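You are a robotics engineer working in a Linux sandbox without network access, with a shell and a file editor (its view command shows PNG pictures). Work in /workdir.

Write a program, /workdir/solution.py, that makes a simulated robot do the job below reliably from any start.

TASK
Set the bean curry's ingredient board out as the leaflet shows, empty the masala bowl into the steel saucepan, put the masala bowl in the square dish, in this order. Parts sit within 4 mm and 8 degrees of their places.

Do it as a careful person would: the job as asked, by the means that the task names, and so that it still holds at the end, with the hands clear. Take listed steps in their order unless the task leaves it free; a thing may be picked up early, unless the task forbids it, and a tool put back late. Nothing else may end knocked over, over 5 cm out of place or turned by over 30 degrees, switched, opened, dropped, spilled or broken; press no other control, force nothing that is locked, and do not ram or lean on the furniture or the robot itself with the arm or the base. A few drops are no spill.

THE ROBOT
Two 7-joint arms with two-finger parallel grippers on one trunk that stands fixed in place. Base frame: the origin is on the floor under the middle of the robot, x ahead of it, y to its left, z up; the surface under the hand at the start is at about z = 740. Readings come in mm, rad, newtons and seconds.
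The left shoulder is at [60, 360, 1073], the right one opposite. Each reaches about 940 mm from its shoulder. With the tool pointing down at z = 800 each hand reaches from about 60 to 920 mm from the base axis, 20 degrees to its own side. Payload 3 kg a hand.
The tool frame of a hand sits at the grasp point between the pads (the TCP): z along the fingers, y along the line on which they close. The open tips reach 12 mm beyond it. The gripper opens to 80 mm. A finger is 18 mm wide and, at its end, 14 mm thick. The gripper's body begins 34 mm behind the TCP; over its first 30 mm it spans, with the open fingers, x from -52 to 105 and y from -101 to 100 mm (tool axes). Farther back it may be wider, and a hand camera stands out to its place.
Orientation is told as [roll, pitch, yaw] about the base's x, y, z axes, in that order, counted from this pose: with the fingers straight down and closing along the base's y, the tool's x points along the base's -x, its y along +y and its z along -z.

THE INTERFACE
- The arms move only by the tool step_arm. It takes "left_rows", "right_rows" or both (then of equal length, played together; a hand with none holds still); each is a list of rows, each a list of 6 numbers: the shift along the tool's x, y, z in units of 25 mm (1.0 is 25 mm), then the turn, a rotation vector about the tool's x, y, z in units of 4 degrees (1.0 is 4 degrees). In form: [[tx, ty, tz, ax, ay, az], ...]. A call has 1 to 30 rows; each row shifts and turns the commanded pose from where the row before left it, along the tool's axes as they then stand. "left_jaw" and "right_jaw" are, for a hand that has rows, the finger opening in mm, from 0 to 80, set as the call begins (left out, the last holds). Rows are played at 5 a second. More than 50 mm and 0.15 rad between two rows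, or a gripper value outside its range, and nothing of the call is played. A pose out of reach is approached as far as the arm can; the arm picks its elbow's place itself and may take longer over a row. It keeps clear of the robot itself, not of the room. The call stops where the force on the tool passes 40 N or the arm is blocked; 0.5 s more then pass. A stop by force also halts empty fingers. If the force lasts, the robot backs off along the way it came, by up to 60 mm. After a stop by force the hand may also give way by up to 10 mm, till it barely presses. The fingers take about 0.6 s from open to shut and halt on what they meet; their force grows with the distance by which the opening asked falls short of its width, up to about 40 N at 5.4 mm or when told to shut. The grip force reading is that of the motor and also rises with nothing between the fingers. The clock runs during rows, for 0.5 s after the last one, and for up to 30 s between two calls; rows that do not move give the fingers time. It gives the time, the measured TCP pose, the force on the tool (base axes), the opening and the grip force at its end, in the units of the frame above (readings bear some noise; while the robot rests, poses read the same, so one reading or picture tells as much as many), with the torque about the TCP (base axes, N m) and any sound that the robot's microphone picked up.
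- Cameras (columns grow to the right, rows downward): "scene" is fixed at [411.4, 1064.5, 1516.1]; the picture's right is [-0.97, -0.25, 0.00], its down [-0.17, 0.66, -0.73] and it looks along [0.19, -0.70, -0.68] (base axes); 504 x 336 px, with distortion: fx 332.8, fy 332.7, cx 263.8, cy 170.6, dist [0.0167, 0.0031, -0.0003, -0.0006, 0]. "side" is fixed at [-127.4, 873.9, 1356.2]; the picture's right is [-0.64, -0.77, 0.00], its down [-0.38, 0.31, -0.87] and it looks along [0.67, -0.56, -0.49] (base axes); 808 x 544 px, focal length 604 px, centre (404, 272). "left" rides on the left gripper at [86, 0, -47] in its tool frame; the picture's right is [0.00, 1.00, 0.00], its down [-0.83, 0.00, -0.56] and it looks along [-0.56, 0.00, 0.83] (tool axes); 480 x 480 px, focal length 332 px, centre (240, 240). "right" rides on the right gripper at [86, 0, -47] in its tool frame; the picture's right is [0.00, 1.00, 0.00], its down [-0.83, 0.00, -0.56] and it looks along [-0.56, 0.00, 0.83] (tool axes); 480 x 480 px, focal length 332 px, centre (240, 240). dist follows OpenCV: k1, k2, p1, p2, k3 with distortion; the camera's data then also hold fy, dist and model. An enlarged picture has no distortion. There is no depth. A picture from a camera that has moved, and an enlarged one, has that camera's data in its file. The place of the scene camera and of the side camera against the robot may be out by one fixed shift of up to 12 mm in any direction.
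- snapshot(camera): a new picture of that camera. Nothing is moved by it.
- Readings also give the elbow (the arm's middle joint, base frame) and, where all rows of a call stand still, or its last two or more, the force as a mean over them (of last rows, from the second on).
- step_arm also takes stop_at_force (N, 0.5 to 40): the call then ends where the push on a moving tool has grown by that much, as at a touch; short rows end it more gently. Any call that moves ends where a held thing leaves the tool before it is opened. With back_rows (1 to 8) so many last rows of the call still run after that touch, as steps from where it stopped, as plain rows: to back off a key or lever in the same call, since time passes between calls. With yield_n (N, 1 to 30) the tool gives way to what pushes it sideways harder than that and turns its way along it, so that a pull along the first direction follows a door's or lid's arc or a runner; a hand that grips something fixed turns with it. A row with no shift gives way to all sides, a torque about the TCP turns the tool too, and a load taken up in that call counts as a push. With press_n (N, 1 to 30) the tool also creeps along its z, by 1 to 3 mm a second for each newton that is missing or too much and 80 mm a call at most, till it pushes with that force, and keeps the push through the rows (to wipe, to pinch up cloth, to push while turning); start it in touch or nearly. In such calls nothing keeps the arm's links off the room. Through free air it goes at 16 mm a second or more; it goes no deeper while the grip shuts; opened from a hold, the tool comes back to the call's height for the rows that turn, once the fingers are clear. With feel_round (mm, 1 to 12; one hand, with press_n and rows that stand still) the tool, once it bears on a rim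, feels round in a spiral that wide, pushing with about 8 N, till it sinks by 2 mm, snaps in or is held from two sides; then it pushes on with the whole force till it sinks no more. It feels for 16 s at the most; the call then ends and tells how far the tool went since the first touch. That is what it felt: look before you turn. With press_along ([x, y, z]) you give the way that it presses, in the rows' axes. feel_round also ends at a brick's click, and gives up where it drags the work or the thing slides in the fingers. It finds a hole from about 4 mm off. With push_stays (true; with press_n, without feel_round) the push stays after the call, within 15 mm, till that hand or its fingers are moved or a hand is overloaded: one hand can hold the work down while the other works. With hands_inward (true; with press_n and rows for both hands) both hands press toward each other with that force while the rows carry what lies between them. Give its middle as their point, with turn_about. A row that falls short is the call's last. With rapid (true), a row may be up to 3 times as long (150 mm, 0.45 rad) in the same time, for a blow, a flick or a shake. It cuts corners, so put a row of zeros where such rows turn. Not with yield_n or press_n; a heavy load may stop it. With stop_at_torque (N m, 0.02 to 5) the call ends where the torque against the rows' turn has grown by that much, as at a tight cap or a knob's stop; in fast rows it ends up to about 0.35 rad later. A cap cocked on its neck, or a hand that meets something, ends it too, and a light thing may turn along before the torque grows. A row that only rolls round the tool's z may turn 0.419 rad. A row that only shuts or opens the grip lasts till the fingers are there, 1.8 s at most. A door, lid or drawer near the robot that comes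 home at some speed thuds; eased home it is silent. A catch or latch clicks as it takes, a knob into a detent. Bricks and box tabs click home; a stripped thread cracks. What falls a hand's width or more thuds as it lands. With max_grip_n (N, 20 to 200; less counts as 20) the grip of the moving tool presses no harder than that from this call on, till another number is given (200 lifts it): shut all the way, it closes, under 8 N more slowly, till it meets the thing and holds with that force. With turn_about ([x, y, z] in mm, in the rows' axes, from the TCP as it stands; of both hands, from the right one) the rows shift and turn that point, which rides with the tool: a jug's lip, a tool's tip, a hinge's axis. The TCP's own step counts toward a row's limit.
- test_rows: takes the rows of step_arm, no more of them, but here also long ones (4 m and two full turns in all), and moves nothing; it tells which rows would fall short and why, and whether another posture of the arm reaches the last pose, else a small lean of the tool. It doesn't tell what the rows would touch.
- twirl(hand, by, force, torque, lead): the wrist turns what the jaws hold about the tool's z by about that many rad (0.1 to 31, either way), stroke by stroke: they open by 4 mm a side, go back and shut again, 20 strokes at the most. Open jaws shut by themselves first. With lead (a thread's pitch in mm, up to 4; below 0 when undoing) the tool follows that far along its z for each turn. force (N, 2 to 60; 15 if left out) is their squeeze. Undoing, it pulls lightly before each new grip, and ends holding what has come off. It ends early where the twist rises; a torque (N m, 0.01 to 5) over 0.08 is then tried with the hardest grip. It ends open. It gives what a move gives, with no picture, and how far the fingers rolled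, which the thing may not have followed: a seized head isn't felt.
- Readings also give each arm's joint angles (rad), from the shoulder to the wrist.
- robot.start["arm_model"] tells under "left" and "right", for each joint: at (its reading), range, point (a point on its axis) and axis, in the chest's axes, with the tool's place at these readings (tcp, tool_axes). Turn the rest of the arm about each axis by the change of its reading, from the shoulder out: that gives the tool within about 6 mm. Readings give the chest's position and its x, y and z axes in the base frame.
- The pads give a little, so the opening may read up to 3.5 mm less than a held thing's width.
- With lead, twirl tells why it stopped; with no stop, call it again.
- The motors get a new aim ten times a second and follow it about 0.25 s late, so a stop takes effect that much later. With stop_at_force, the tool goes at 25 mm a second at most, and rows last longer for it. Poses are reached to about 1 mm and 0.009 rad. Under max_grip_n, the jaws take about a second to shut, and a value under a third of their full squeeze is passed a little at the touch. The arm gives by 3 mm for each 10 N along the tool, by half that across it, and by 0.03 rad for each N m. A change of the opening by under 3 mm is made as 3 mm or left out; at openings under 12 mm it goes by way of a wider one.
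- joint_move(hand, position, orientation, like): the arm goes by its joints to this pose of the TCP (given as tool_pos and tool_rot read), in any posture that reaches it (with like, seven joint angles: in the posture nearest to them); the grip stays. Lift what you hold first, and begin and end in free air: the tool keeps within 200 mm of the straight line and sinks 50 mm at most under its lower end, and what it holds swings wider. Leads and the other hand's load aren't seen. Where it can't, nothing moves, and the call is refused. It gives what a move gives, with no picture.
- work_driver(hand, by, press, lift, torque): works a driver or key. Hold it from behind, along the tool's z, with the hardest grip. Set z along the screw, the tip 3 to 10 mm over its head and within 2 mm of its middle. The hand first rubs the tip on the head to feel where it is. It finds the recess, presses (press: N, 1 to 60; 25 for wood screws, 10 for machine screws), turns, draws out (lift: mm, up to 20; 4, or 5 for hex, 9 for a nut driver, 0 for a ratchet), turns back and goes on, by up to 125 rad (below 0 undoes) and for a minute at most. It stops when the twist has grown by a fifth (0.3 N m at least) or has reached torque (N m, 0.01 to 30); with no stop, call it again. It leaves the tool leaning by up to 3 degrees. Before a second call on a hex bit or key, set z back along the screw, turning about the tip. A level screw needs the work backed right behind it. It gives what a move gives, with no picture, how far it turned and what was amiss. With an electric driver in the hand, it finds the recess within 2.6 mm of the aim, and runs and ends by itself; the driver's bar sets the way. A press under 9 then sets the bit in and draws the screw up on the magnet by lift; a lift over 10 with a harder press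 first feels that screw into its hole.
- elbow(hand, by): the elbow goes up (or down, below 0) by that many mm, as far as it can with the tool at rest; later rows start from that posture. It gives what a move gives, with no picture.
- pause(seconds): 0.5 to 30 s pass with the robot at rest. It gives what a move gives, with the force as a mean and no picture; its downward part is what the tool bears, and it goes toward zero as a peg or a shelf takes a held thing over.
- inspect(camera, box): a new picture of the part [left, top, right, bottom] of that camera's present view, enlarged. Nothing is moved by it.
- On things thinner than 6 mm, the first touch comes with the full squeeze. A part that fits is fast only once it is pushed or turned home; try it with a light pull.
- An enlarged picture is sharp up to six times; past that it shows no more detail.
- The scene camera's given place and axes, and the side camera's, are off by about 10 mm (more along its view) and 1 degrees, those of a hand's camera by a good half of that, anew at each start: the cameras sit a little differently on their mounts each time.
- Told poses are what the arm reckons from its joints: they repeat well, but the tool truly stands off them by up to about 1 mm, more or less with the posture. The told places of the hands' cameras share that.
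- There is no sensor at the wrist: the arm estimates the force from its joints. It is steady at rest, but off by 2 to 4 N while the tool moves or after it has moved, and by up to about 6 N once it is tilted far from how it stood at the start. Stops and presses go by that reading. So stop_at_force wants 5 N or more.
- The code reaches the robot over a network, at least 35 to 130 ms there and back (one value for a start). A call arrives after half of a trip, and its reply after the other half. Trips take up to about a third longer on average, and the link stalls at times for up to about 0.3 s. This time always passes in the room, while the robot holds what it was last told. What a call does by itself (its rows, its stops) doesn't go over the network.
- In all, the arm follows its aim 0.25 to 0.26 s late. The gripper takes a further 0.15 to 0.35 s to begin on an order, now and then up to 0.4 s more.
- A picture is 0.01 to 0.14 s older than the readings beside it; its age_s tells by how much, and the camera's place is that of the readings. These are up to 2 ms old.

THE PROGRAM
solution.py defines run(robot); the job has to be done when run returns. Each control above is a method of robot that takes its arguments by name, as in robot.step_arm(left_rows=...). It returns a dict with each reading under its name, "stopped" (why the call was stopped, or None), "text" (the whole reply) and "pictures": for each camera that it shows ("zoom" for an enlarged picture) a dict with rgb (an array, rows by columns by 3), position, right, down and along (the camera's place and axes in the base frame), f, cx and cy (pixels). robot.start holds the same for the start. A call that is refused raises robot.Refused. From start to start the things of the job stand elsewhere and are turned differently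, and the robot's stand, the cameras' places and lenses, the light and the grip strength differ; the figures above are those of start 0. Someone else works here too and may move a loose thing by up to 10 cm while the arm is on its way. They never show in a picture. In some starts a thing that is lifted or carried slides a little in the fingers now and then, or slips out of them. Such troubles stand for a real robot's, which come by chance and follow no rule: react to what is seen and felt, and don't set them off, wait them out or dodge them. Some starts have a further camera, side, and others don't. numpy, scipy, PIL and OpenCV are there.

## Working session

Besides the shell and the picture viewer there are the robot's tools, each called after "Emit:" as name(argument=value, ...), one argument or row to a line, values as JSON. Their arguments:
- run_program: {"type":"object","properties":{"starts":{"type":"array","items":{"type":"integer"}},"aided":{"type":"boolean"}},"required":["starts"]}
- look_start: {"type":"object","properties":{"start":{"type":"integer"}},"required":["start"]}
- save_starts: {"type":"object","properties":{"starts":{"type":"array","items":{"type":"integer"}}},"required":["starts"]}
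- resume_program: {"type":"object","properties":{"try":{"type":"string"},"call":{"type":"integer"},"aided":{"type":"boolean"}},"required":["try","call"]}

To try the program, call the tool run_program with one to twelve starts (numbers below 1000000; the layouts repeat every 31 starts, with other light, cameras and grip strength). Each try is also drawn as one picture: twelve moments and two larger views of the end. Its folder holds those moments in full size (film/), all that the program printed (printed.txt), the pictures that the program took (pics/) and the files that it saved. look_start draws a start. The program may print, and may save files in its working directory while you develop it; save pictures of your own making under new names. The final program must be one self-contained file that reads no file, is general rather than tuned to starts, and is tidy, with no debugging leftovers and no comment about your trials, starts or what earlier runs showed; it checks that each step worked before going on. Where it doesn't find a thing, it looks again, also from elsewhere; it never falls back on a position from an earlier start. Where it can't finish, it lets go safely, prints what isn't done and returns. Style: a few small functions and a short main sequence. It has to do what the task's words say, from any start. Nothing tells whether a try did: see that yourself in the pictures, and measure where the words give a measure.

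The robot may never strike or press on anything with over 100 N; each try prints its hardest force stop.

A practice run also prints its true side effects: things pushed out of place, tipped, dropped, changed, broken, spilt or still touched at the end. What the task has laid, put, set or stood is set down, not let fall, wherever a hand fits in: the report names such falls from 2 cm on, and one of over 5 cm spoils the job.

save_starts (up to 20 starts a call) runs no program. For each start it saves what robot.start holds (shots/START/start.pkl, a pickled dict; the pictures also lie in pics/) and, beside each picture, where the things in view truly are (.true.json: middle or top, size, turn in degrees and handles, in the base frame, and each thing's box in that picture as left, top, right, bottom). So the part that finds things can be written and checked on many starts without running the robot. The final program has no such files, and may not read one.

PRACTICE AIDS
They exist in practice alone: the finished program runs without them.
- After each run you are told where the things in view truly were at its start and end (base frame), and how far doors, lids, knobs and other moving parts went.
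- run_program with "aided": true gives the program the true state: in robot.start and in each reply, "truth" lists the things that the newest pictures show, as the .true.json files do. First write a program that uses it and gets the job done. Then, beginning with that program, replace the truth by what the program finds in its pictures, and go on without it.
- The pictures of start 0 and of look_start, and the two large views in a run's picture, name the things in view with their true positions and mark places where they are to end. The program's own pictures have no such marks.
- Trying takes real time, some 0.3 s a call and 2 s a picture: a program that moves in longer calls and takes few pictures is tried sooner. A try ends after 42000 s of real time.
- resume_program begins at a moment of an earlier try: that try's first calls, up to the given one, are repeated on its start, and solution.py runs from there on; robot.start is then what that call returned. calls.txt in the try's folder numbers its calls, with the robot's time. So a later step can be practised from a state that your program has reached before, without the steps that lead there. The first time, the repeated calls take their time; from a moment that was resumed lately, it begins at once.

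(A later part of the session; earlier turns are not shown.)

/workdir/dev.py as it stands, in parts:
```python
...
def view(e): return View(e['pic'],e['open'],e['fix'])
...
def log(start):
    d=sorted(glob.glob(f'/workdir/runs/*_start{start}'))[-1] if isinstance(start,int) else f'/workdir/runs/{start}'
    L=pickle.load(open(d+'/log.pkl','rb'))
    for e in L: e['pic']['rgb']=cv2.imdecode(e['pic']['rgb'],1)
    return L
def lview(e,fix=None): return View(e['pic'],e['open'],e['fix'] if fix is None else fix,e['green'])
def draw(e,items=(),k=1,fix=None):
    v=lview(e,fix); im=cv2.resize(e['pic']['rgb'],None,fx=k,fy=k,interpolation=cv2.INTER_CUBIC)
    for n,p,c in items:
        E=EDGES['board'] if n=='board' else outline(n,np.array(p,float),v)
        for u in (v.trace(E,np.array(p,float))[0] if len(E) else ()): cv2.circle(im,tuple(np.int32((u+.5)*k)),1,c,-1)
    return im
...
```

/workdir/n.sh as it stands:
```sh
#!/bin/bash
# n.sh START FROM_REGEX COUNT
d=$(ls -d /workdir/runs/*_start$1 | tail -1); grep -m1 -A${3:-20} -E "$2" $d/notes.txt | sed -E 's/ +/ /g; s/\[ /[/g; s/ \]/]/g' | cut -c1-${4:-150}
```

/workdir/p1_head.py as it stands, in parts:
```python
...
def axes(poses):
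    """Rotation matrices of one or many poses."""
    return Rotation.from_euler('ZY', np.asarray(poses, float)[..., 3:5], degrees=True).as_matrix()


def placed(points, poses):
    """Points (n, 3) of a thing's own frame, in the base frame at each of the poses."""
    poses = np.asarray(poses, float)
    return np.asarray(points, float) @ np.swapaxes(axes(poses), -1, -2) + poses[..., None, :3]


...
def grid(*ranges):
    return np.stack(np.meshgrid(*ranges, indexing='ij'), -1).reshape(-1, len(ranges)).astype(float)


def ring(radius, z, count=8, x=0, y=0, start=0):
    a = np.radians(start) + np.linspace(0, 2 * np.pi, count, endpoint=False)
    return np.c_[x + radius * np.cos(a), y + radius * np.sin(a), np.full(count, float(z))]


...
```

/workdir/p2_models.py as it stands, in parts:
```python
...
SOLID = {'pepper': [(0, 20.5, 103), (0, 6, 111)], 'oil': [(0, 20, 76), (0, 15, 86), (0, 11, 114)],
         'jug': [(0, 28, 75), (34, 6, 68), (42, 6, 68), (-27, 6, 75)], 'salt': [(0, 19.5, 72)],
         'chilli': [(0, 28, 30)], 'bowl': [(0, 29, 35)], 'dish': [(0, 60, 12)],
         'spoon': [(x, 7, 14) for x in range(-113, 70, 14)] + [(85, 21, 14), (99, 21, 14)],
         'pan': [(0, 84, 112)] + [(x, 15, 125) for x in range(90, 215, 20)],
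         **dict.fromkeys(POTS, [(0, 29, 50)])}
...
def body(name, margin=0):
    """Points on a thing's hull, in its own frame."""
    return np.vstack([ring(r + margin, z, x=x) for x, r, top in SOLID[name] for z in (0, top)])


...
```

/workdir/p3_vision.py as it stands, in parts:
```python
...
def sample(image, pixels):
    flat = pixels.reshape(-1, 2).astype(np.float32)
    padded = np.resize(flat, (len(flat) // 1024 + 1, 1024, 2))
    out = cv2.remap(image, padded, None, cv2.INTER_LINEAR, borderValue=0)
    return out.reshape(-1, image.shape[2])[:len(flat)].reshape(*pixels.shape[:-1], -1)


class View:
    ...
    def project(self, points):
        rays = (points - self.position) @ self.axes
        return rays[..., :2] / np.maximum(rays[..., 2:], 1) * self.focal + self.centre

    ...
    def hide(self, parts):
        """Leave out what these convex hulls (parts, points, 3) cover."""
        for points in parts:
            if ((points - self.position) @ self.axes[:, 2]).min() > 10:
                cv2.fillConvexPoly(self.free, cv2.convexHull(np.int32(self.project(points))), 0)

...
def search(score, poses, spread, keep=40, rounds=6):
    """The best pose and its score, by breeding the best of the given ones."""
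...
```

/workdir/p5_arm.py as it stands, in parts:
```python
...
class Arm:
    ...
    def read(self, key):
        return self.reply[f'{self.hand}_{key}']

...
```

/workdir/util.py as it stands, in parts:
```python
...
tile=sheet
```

Emit:
run_program(
  starts=[62,63,67,79,90],
)

```text
start 62: the program ran to its end; ended at 647 s after 367 calls; force stops 0; side effects: none; picture: runs/014_start62/film.png
truly, at the start (base frame, mm): ingredient board middle [568.0, 249.0, 749.0], turned -94.0 degrees; curry spoon middle [417.0, 578.0, 747.0], turned 94.0 degrees; oil cruet middle [758.0, 377.0, 797.0], turned -7.0 degrees; pepper grinder middle [775.0, 276.0, 795.0], turned -3.0 degrees; salt cellar middle [790.0, 546.0, 776.0], turned -102.0 degrees; tomato jug middle [797.0, 142.0, 778.0], turned -179.0 degrees; chickpea pot middle [508.0, 506.0, 765.0], turned -135.0 degrees; butter bean pot middle [542.0, 609.0, 765.0], turned -118.0 degrees; baked bean pot middle [648.0, 618.0, 765.0], turned -63.0 degrees; chilli dish middle [757.0, 471.0, 755.0], turned 178.0 degrees; masala bowl middle [654.0, -31.0, 757.0], turned 20.0 degrees; steel saucepan middle [733.0, -226.0, 795.0], turned -19.0 degrees; saucer top [477.0, -164.0, 744.0], turned -99.0 degrees; square dish middle [477.0, -164.0, 746.0], turned -99.0 degrees
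truly, at the end (base frame, mm): ingredient board middle [568.0, 249.0, 749.0], turned -94.0 degrees; curry spoon middle [482.0, 252.0, 758.0], turned -94.0 degrees; oil cruet middle [660.0, 372.0, 808.0], turned 78.0 degrees; pepper grinder middle [654.0, 290.0, 806.0], turned 122.0 degrees; salt cellar middle [650.0, 213.0, 787.0], turned -56.0 degrees; tomato jug middle [641.0, 114.0, 789.0], turned -95.0 degrees; chickpea pot middle [574.0, 379.0, 776.0], turned -120.0 degrees; butter bean pot middle [567.0, 292.0, 776.0], turned -34.0 degrees; baked bean pot middle [561.0, 205.0, 776.0], turned -158.0 degrees; chilli dish middle [554.0, 120.0, 766.0], turned -107.0 degrees; masala bowl middle [478.0, -165.0, 761.0], turned 140.0 degrees; steel saucepan middle [733.0, -226.0, 795.0], turned -19.0 degrees; saucer top [477.0, -164.0, 744.0], turned -99.0 degrees; square dish middle [477.0, -164.0, 746.0], turned -99.0 degrees; cork mat middle [680.0, -178.0, 744.0], turned -98.0 degrees
Trouble: the bowl is not in the middle of the dish.
Trouble: the bowl is no longer where it was.
Trouble: the bowl is no longer where it was.
Trouble: the bowl is no longer where it was.
Trouble: the bowl is no longer where it was.
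Trouble: the bowl is no longer where it was.
Stopped: the bowl is no longer where it was.
Not done: put the bowl in the dish

start 63: the program ran to its end; ended at 732 s after 406 calls; force stops 0; side effects: none; picture: runs/014_start63/film.png
truly, at the start (base frame, mm): ingredient board middle [570.0, -6.0, 749.0], turned 92.0 degrees; curry spoon middle [648.0, 262.0, 747.0], turned 21.0 degrees; oil cruet middle [781.0, 25.0, 797.0], turned 99.0 degrees; pepper grinder middle [812.0, 245.0, 795.0], turned -72.0 degrees; salt cellar middle [592.0, 449.0, 776.0], turned 98.0 degrees; tomato jug middle [800.0, -134.0, 778.0], turned -63.0 degrees; chickpea pot middle [458.0, 531.0, 765.0], turned -177.0 degrees; butter bean pot middle [457.0, 307.0, 765.0], turned 180.0 degrees; baked bean pot middle [597.0, 381.0, 765.0], turned 179.0 degrees; chilli dish middle [487.0, 426.0, 755.0], turned -104.0 degrees; masala bowl middle [472.0, -249.0, 757.0], turned -80.0 degrees; steel saucepan middle [709.0, -357.0, 796.0], turned 164.0 degrees; saucer top [471.0, -376.0, 744.0], turned -96.0 degrees; cork mat middle [652.0, -308.0, 744.0], turned -91.0 degrees
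truly, at the end (base frame, mm): ingredient board middle [570.0, -6.0, 749.0], turned 92.0 degrees; curry spoon middle [646.0, 255.0, 747.0], turned 20.0 degrees; oil cruet middle [490.0, -139.0, 808.0], turned -98.0 degrees; pepper grinder middle [487.0, -56.0, 806.0], turned -60.0 degrees; salt cellar middle [485.0, 22.0, 787.0], turned 130.0 degrees; tomato jug middle [481.0, 121.0, 789.0], turned 92.0 degrees; chickpea pot middle [578.0, -134.0, 776.0], turned -85.0 degrees; butter bean pot middle [575.0, -49.0, 776.0], turned 41.0 degrees; baked bean pot middle [573.0, 37.0, 776.0], turned 91.0 degrees; chilli dish middle [569.0, 123.0, 766.0], turned 179.0 degrees; masala bowl middle [472.0, -249.0, 757.0], turned -80.0 degrees; steel saucepan middle [709.0, -357.0, 796.0], turned 164.0 degrees; saucer top [471.0, -376.0, 744.0], turned -96.0 degrees; leaflet middle [973.0, 94.0, 873.0], turned -88.0 degrees; square dish middle [471.0, -376.0, 746.0], turned -96.0 degrees
Trouble: the chilli is not in the hand.
Trouble: the board is no longer where it was.
Trouble: the board is no longer where it was.
Trouble: the board is no longer where it was.
Trouble: the board is no longer where it was.
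Trouble: the board is no longer where it was.
Trouble: the board is no longer where it was.
Stopped: the board is no longer where it was.
Not done: set out the spoon, empty the masala bowl, put the bowl in the dish

start 67: the program ran to its end; ended at 820 s after 438 calls; force stops 0; side effects: none; picture: runs/014_start67/film.png
truly, at the start (base frame, mm): ingredient board middle [667.0, 63.0, 749.0], turned -89.0 degrees; curry spoon middle [565.0, 289.0, 747.0], turned 3.0 degrees; oil cruet middle [736.0, 531.0, 797.0], turned -10.0 degrees; pepper grinder middle [878.0, 203.0, 795.0], turned 172.0 degrees; salt cellar middle [631.0, 372.0, 776.0], turned 117.0 degrees; tomato jug middle [853.0, 52.0, 778.0], turned 103.0 degrees; chickpea pot middle [748.0, 303.0, 765.0], turned -68.0 degrees; butter bean pot middle [539.0, 374.0, 765.0], turned -61.0 degrees; baked bean pot middle [869.0, 439.0, 765.0], turned -140.0 degrees; chilli dish middle [621.0, 490.0, 755.0], turned 151.0 degrees; masala bowl middle [508.0, -213.0, 757.0], turned -45.0 degrees; steel saucepan middle [778.0, -366.0, 795.0], turned -83.0 degrees; saucer top [549.0, -363.0, 744.0], turned -92.0 degrees; cork mat middle [720.0, -279.0, 744.0], turned -98.0 degrees; square dish middle [549.0, -363.0, 746.0], turned -92.0 degrees
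truly, at the end (base frame, mm): ingredient board middle [667.0, 63.0, 749.0], turned -89.0 degrees; curry spoon middle [582.0, 64.0, 758.0], turned -89.0 degrees; oil cruet middle [751.0, 193.0, 808.0], turned 171.0 degrees; pepper grinder middle [750.0, 113.0, 806.0], turned 152.0 degrees; salt cellar middle [752.0, 34.0, 787.0], turned 2.0 degrees; tomato jug middle [753.0, -66.0, 789.0], turned -88.0 degrees; chickpea pot middle [662.0, 193.0, 776.0], turned -147.0 degrees; butter bean pot middle [664.0, 107.0, 776.0], turned 1.0 degrees; baked bean pot middle [664.0, 20.0, 776.0], turned -138.0 degrees; chilli dish middle [665.0, -66.0, 766.0], turned 172.0 degrees; masala bowl middle [549.0, -363.0, 761.0], turned -75.0 degrees; steel saucepan middle [778.0, -366.0, 795.0], turned -83.0 degrees; saucer top [549.0, -363.0, 744.0], turned -92.0 degrees; cork mat middle [720.0, -279.0, 744.0], turned -98.0 degrees; leaflet middle [1036.0, 166.0, 873.0], turned -92.0 degrees; square dish middle [549.0, -363.0, 746.0], turned -92.0 degrees
Trouble: the salt is not in the hand.
Trouble: the bowl is not in the middle of the dish.
Trouble: the bowl is no longer where it was.
Trouble: the bowl is no longer where it was.
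Trouble: the bowl is no longer where it was.
Trouble: the bowl is no longer where it was.
Trouble: the bowl is no longer where it was.
Stopped: the bowl is no longer where it was.
Not done: put the bowl in the dish

start 79: the program ran to its end; ended at 938 s after 465 calls; force stops 0; side effects: none; picture: runs/014_start79/film.png
truly, at the start (base frame, mm): ingredient board middle [541.0, 5.0, 749.0], turned -92.0 degrees; curry spoon middle [600.0, 238.0, 747.0], turned 0.0 degrees; oil cruet middle [755.0, -32.0, 797.0], turned -49.0 degrees; pepper grinder middle [447.0, 415.0, 795.0], turned 87.0 degrees; salt cellar middle [850.0, 347.0, 776.0], turned 42.0 degrees; tomato jug middle [770.0, 71.0, 778.0], turned 165.0 degrees; chickpea pot middle [794.0, 159.0, 765.0], turned -82.0 degrees; butter bean pot middle [460.0, 326.0, 765.0], turned -104.0 degrees; baked bean pot middle [643.0, 313.0, 765.0], turned -75.0 degrees; chilli dish middle [599.0, 473.0, 755.0], turned 95.0 degrees; masala bowl middle [437.0, -244.0, 757.0], turned -64.0 degrees; steel saucepan middle [841.0, -371.0, 787.0], turned -15.0 degrees; saucer top [514.0, -386.0, 744.0], turned -80.0 degrees; square dish middle [514.0, -386.0, 746.0], turned -80.0 degrees; cork mat middle [702.0, -305.0, 744.0], turned -78.0 degrees
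truly, at the end (base frame, mm): ingredient board middle [541.0, 5.0, 749.0], turned -92.0 degrees; curry spoon middle [454.0, 9.0, 758.0], turned -92.0 degrees; oil cruet middle [631.0, 132.0, 808.0], turned -21.0 degrees; pepper grinder middle [628.0, 49.0, 806.0], turned 155.0 degrees; salt cellar middle [625.0, -28.0, 787.0], turned 140.0 degrees; tomato jug middle [622.0, -128.0, 789.0], turned -93.0 degrees; chickpea pot middle [542.0, 134.0, 776.0], turned -133.0 degrees; butter bean pot middle [540.0, 48.0, 776.0], turned -76.0 degrees; baked bean pot middle [536.0, -36.0, 776.0], turned 114.0 degrees; chilli dish middle [534.0, -124.0, 766.0], turned -116.0 degrees; masala bowl middle [512.0, -386.0, 761.0], turned -174.0 degrees; steel saucepan middle [841.0, -371.0, 787.0], turned -15.0 degrees; saucer top [514.0, -386.0, 744.0], turned -80.0 degrees; cork mat middle [702.0, -305.0, 744.0], turned -78.0 degrees; square dish middle [514.0, -386.0, 746.0], turned -80.0 degrees; leaflet middle [984.0, 85.0, 873.0], turned -87.0 degrees
Trouble: the bowl is not in the middle of the dish.
Trouble: the bowl was not found.
Trouble: no way to bring the bowl to its place.
Trouble: no way to bring the bowl to its place.
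Trouble: no way to bring the bowl to its place.
Trouble: no way to bring the bowl to its place.
Stopped: no way to bring the bowl to its place.
Not done: put the bowl in the dish

start 90: the program ran to its end; ended at 797 s after 408 calls; force stops 0; side effects: none; picture: runs/014_start90/film.png
truly, at the start (base frame, mm): ingredient board middle [610.0, 66.0, 749.0], turned -89.0 degrees; curry spoon middle [630.0, 299.0, 747.0], turned 1.0 degrees; oil cruet middle [852.0, 127.0, 797.0], turned 119.0 degrees; pepper grinder middle [689.0, 371.0, 795.0], turned 20.0 degrees; salt cellar middle [848.0, 235.0, 776.0], turned -51.0 degrees; tomato jug middle [838.0, -13.0, 778.0], turned 90.0 degrees; chickpea pot middle [608.0, 445.0, 765.0], turned 4.0 degrees; butter bean pot middle [551.0, 550.0, 765.0], turned 157.0 degrees; baked bean pot middle [866.0, 337.0, 765.0], turned -72.0 degrees; chilli dish middle [709.0, 561.0, 755.0], turned 161.0 degrees; masala bowl middle [568.0, -203.0, 757.0], turned -39.0 degrees; steel saucepan middle [825.0, -313.0, 792.0], turned 10.0 degrees; saucer top [553.0, -374.0, 744.0], turned -98.0 degrees; square dish middle [553.0, -374.0, 746.0], turned -98.0 degrees
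truly, at the end (base frame, mm): ingredient board middle [610.0, 66.0, 749.0], turned -89.0 degrees; curry spoon middle [524.0, 64.0, 758.0], turned -89.0 degrees; oil cruet middle [692.0, 198.0, 808.0], turned 140.0 degrees; pepper grinder middle [694.0, 116.0, 806.0], turned 92.0 degrees; salt cellar middle [694.0, 37.0, 787.0], turned -20.0 degrees; tomato jug middle [697.0, -63.0, 789.0], turned -89.0 degrees; chickpea pot middle [605.0, 196.0, 776.0], turned 75.0 degrees; butter bean pot middle [606.0, 110.0, 776.0], turned -93.0 degrees; baked bean pot middle [606.0, 24.0, 776.0], turned -61.0 degrees; chilli dish middle [608.0, -63.0, 766.0], turned 172.0 degrees; masala bowl middle [554.0, -375.0, 761.0], turned 20.0 degrees; steel saucepan middle [825.0, -313.0, 792.0], turned 10.0 degrees; saucer top [553.0, -374.0, 744.0], turned -98.0 degrees; cork mat middle [740.0, -231.0, 744.0], turned -85.0 degrees; leaflet middle [1031.0, 140.0, 873.0], turned -88.0 degrees
Trouble: the bowl is not in the middle of the dish.
Trouble: the dish is no longer where it was.
Trouble: no way to bring the bowl to its place.
Trouble: no way to bring the bowl to its place.
Trouble: no way to bring the bowl to its place.
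Trouble: no way to bring the bowl to its place.
Stopped: no way to bring the bowl to its place.
Not done: put the bowl in the dish
```

```bash
cd /workdir; for s in 62 67 79 90; do ./n.sh $s "sight_glass" 0;  grep -h "masala_left\|unwind\|FORCE\|follow" runs/014_start$s/notes.txt | cut -c1-170; done; ./n.sh 63 "pick spoon" 5; cat > t1.py <<'E'
from dev import *
import re
R=(255,0,0); ims=[]
for s in (62,67,79,90):
    i=int(re.search(r'sight_glass (\d+)',open(glob.glob(f'runs/014_start{s}/notes.txt')[0]).read())[1]); e=log(s)[i]
    ims.append(cv2.resize(draw(e,[],1)[150:330,150:330],(480,480),interpolation=cv2.INTER_CUBIC))
def hid(e):
    v=lview(e); W=e['world']
    for n in W.keys()&SOLID.keys()-{e['load']}: v.hide(placed(body(n,3),W[n]).reshape(-1,16,3))
    if e['load']: v.hide(placed((body(e['load'])-e['hold'][:3])@axes(np.r_[0,0,0,e['hold'][3:]]),e['pose']).reshape(-1,16,3))
    return (draw(e,[('board',W['board'],R)])*(.5+.5*v.free)).astype(np.uint8)
for s in (63,67):
    L=log(s); ims+=[hid(e) for e in L if e['load']=='spoon'][:1]
tile(ims,3,'a')
E
python3 t1.py
```

```text
561.2 sight_glass 70 [496.7 -149.8 744. 120. 0.] (array([19.5, 16.7]), np.float64(0.52))
524.3 masala_left 68 False
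554.0 unwind [ -6.4 -36.4 -10.7 140.6  -6.8  75.5 -13.2]
624.4 sight_glass 75 [532.6 -346.4 744. 330. 0.] (array([-17.5, 17.6]), np.float64(0.52))
310.7 follow [ 631.5  373.3  832.4 -130.1    0. ] [ 631.3  372.8  832.  -130.1   -0. ] stopped in row 3 (left hand): the held thing left the tool; the commanded pose is n
601.7 masala_left 73 False
568.7 sight_glass 72 [533.5 -399.1 744. 250. 0.] (array([19.4, -12.9]), np.float64(0.51))
545.9 masala_left 70 False
567.0 sight_glass 70 [538.2 -356.4 744. 60. 0.] (array([-15.7, 18.]), np.float64(0.5))
254.0 unwind [ -6.1 -36.5 -10.9 140.8  -6.7  75.5 -13.3]
544.5 masala_left 68 False
502.9 pick spoon left [20. 0. 14.5 180. 0.] [19.3 -0.3 14. -180.3 0.] 11.8 22.4
507.7 fit_board 63 [569.3 -5.4 91.9] 0.0
515.2 lower -0.1
528.8 fit_board 65 [568.7 -4.7 91.9] 0.99
534.0 sight 66 spoon [649. 261. 740. 20.6 0.] d [0.8 -0.8]
538.4 sight 67 spoon [649. 260.1 740. 20.5 0.] d [-0. -0.9]
```

View /workdir/v/a.png

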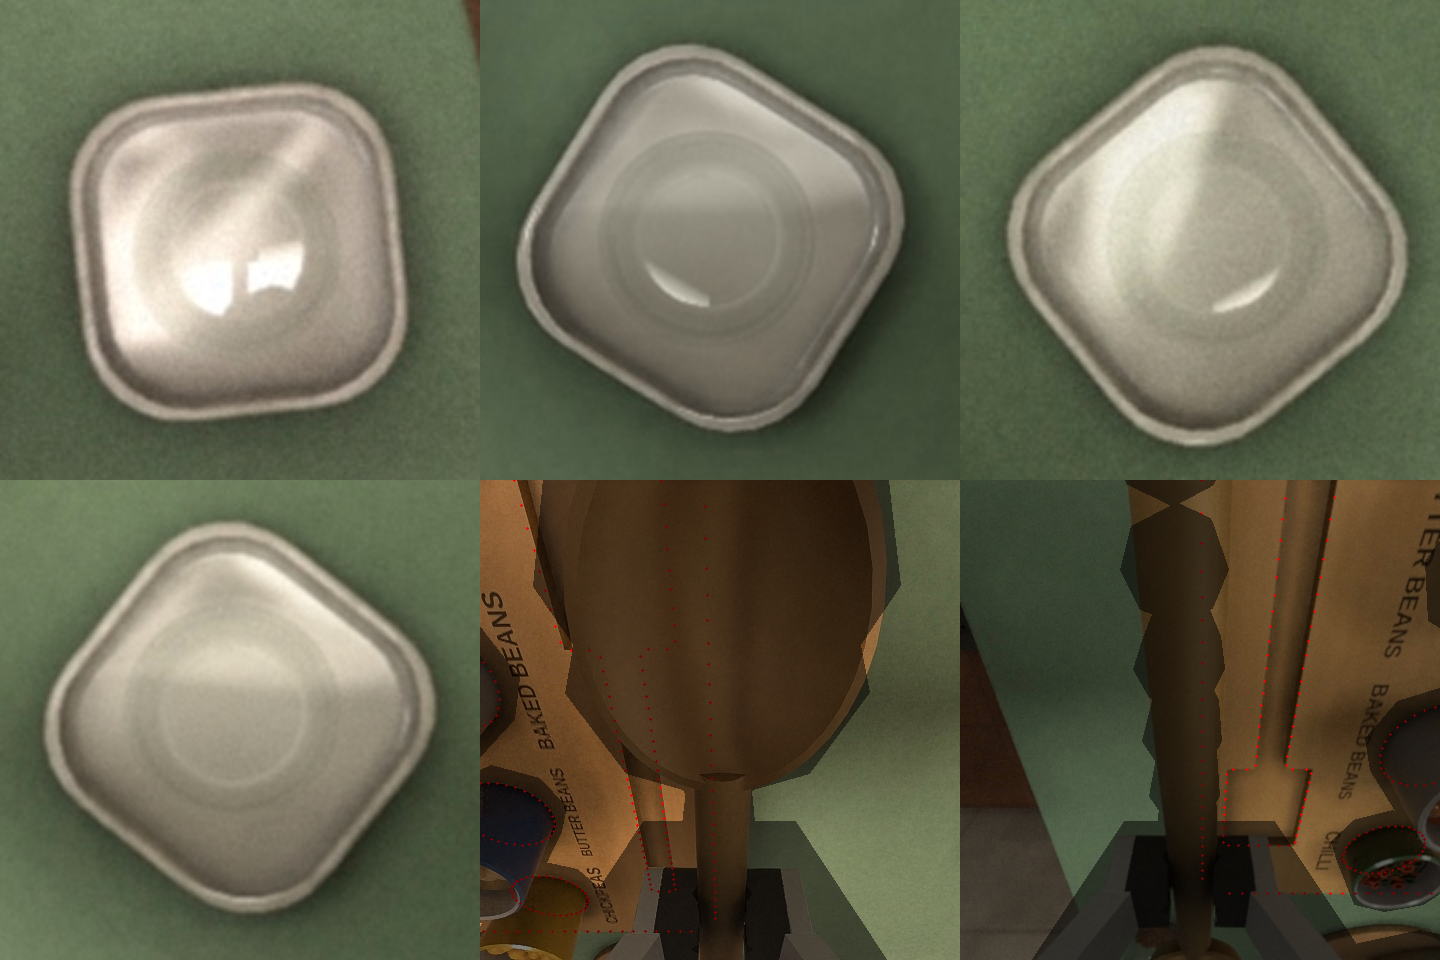

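```bash
cd /workdir && for s in 62 67 79 90; do echo $s; grep -B2 -A6 "pick spoon" runs/014_start$s/notes.txt | tail -9 | sed -E 's/ +/ /g' | cut -c1-110; done; cat > t1.py <<'E'
from dev import *
import re
def glass(view,poses):
    inner,outer=(np.stack([sample(view.tint,view.project(placed(ring(r,35,48),poses))) for r in rs]).mean(0) for rs in ((24,25.5,27,28),(30.5,32,33.5)))
    return np.linalg.norm(np.median(inner-outer,1)/[.02,.02,.1],axis=-1)
for s,T in ((62,(478,-165)),(67,(549,-363)),(79,(512,-386)),(90,(554,-375))):
    L=log(s)
    for i in list(map(int,re.findall(r'sight_glass (\d+)',open(glob.glob(f'runs/014_start{s}/notes.txt')[0]).read())))[:5]:
        e=L[i]; v=lview(e); P=np.r_[T,744,0,0]+grid(np.arange(-20,21,1.),np.arange(-20,21,1.),[0],[0],[0]); sc=glass(v,P); b=sc.argmax(); far=np.linalg.norm(P-P[b],axis=1)>8
        print(s,i,e['pose'],P[b,:2]-T,sc[b].round(2),sc[far].max().round(2))
    e=[e for e in L if e['load'] is None and 'bowl' in e['world'] and e['t']<float(re.search(r'([\d.]+) pick bowl',open(glob.glob(f'runs/014_start{s}/notes.txt')[0]).read())[1])][-3]
    P=np.r_[T,744,0,0]+grid(np.arange(-20,21,1.),np.arange(-20,21,1.),[0],[0],[0]); print('  empty dish',glass(lview(e),P).max().round(2))
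E
python3 t1.py
```

```text
62
419.4 sight 58 spoon [416.9 578.3 740. 93.7 0. ] d [-0.7 5.5]
428.6 sight 59 spoon [414.9 576.8 740. 93.7 0. ] d [-2. -1.5]
435.4 pick spoon left [20. 0. 14.5 0. 0. ] [19.9 -0.2 14.5 0.3 -0. ] 11.7 25.9
444.6 fit_board 60 [568.6 246.2 -94.9] 0.98
447.1 fit_board 61 [568.5 246.4 -94.9] 0.96
450.2 lower 0.3
457.4 sight 62 spoon [480.9 252.5 751. -94.5 0. ] d [-1.9 -1.2]
457.4 fit_board 62 [567.6 247.7 -94.8] 0.96
457.4 is_set spoon [-1.1 -2.3 0. 0.3]
67
512.6 sight 63 spoon [565.6 289.4 740. 3.2 0. ] d [-2.8 -0.3]
521.1 sight 64 spoon [565.5 289.3 740. 3.2 0. ] d [-0.1 -0.1]
527.8 pick spoon left [20. 0. 14.5 0. 0. ] [19.9 0.3 13.8 0. -0.3] 11.7 26.5
533.2 fit_board 65 [667.6 63.3 -89.3] 0.97
535.7 fit_board 66 [667.5 63.8 -89.3] 0.95
538.9 lower 0.0
545.6 sight 67 spoon [581.1 63.9 751. -88.6 0. ] d [-0.5 1.3]
545.6 fit_board 67 [667. 63.4 -89.2] 0.95
545.6 is_set spoon [0. 1.6 0. 0.7]
79
456.9 sight 60 spoon [559.4 301.1 740. -1.2 0. ] d [-0.6 1.1]
461.2 sight 61 spoon [559.3 300.7 740. -1.1 0. ] d [-0.1 -0.3]
468.3 pick spoon left [20. 0. 14.5 0. 0. ] [19.2 -0.4 14.4 -0.1 -0.1] 11.8 21.6
474.9 fit_board 62 [540.6 6.5 -91.8] 1.0
477.4 fit_board 63 [540.5 6.8 -91.7] 0.95
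480.6 lower -0.7
487.6 sight 64 spoon [453.4 9.8 751. -91.4 0. ] d [-1.1 0.5]
487.6 fit_board 64 [540.4 6.6 -91.8] 0.96
487.6 is_set spoon [-1.1 0.6 0. 0.4]
90
453.0 sight 58 spoon [629.4 300.1 740. 0.5 0. ] d [-0.2 2. ]
462.5 sight 59 spoon [628.6 299.5 740. 0.4 0. ] d [-0.7 -0.6]
469.4 pick spoon left [-90. 0. 14.5 0. 0. ] [-90.5 -0.3 15.4 0.2 -0. ] 12.7 28.2
475.2 fit_board 60 [609.4 67.2 -89.1] 0.98
477.7 fit_board 61 [609.4 67.1 -89.1] 0.93
480.9 lower 0.0
488.1 sight 62 spoon [523.1 64.9 751. -88.3 0. ] d [-0.3 -0.8]
488.1 fit_board 62 [609.3 67.3 -89.1] 1.0
488.1 is_set spoon [-0.2 -1.1 0. 0.8]
62 70 [ 488.2  -123.9   927.3    75.11   33.92] [-18. -14.] 2.95 2.73
62 74 [ 535.4 -172.   927.   -29.9   33.8] [-20. -11.] 2.36 2.35
62 75 [ 499.1  -147.8   837.7   109.72   -0.11] [-2.  3.] 1.67 1.56
62 77 [ 488.6  -106.3   923.2   105.02   33.92] [-20. -13.] 2.31 2.28
62 78 [ 498.8  -147.9   837.6   119.81   -0.  ] [2. 5.] 1.64 1.37
  empty dish 2.8
67 75 [ 528.5  -326.3   927.    120.08   33.52] [ 17. -16.] 2.06 1.84
67 79 [ 570.8  -368.3   926.8   -29.95   33.8 ] [ 16. -19.] 1.52 1.47
67 80 [ 549.1 -365.2  841.3  130.    -0. ] [-4.  1.] 1.77 1.21
67 94 [752.3  -69.1  921.7  134.82  33.98] [-20. -20.] 0.0 0.0
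67 95 [772.3  -97.1  855.   110.03 -19.88] [-20. -20.] 0.0 0.0
  empty dish 2.44
79 72 [ 536.6  -347.7   927.5    59.87   33.98] [ -9. -20.] 2.19 2.11
79 86 [682.6  192.2  925.3  194.94  33.98] [-20. -20.] 0.0 0.0
79 87 [736.2  221.2  929.3   60.39  24.69] [-20. -20.] 0.0 0.0
79 88 [ 729.    209.9   928.4  -120.35   14.78] [-20. -20.] 0.0 0.0
79 106 [ 680.9  -135.5   921.4   -44.82   33.8 ] [-20. -20.] 0.0 0.0
  empty dish 2.33
90 70 [ 532.  -337.2  927.9  119.7   33.8] [ 14. -20.] 2.03 1.6
90 74 [ 576.9  -377.9   927.3   -29.75   33.98] [19. 17.] 1.72 1.51
90 75 [ 555.8  -377.1   840.8   -40.16   -0.11] [-1. -7.] 1.43 1.16
90 90 [695.6  -24.6  924.2  134.93  33.98] [-20. -20.] 0.0 0.0
90 92 [680.6  -14.9  940.9  119.98  33.98] [-20. -20.] 0.0 0.0
  empty dish 2.87
```

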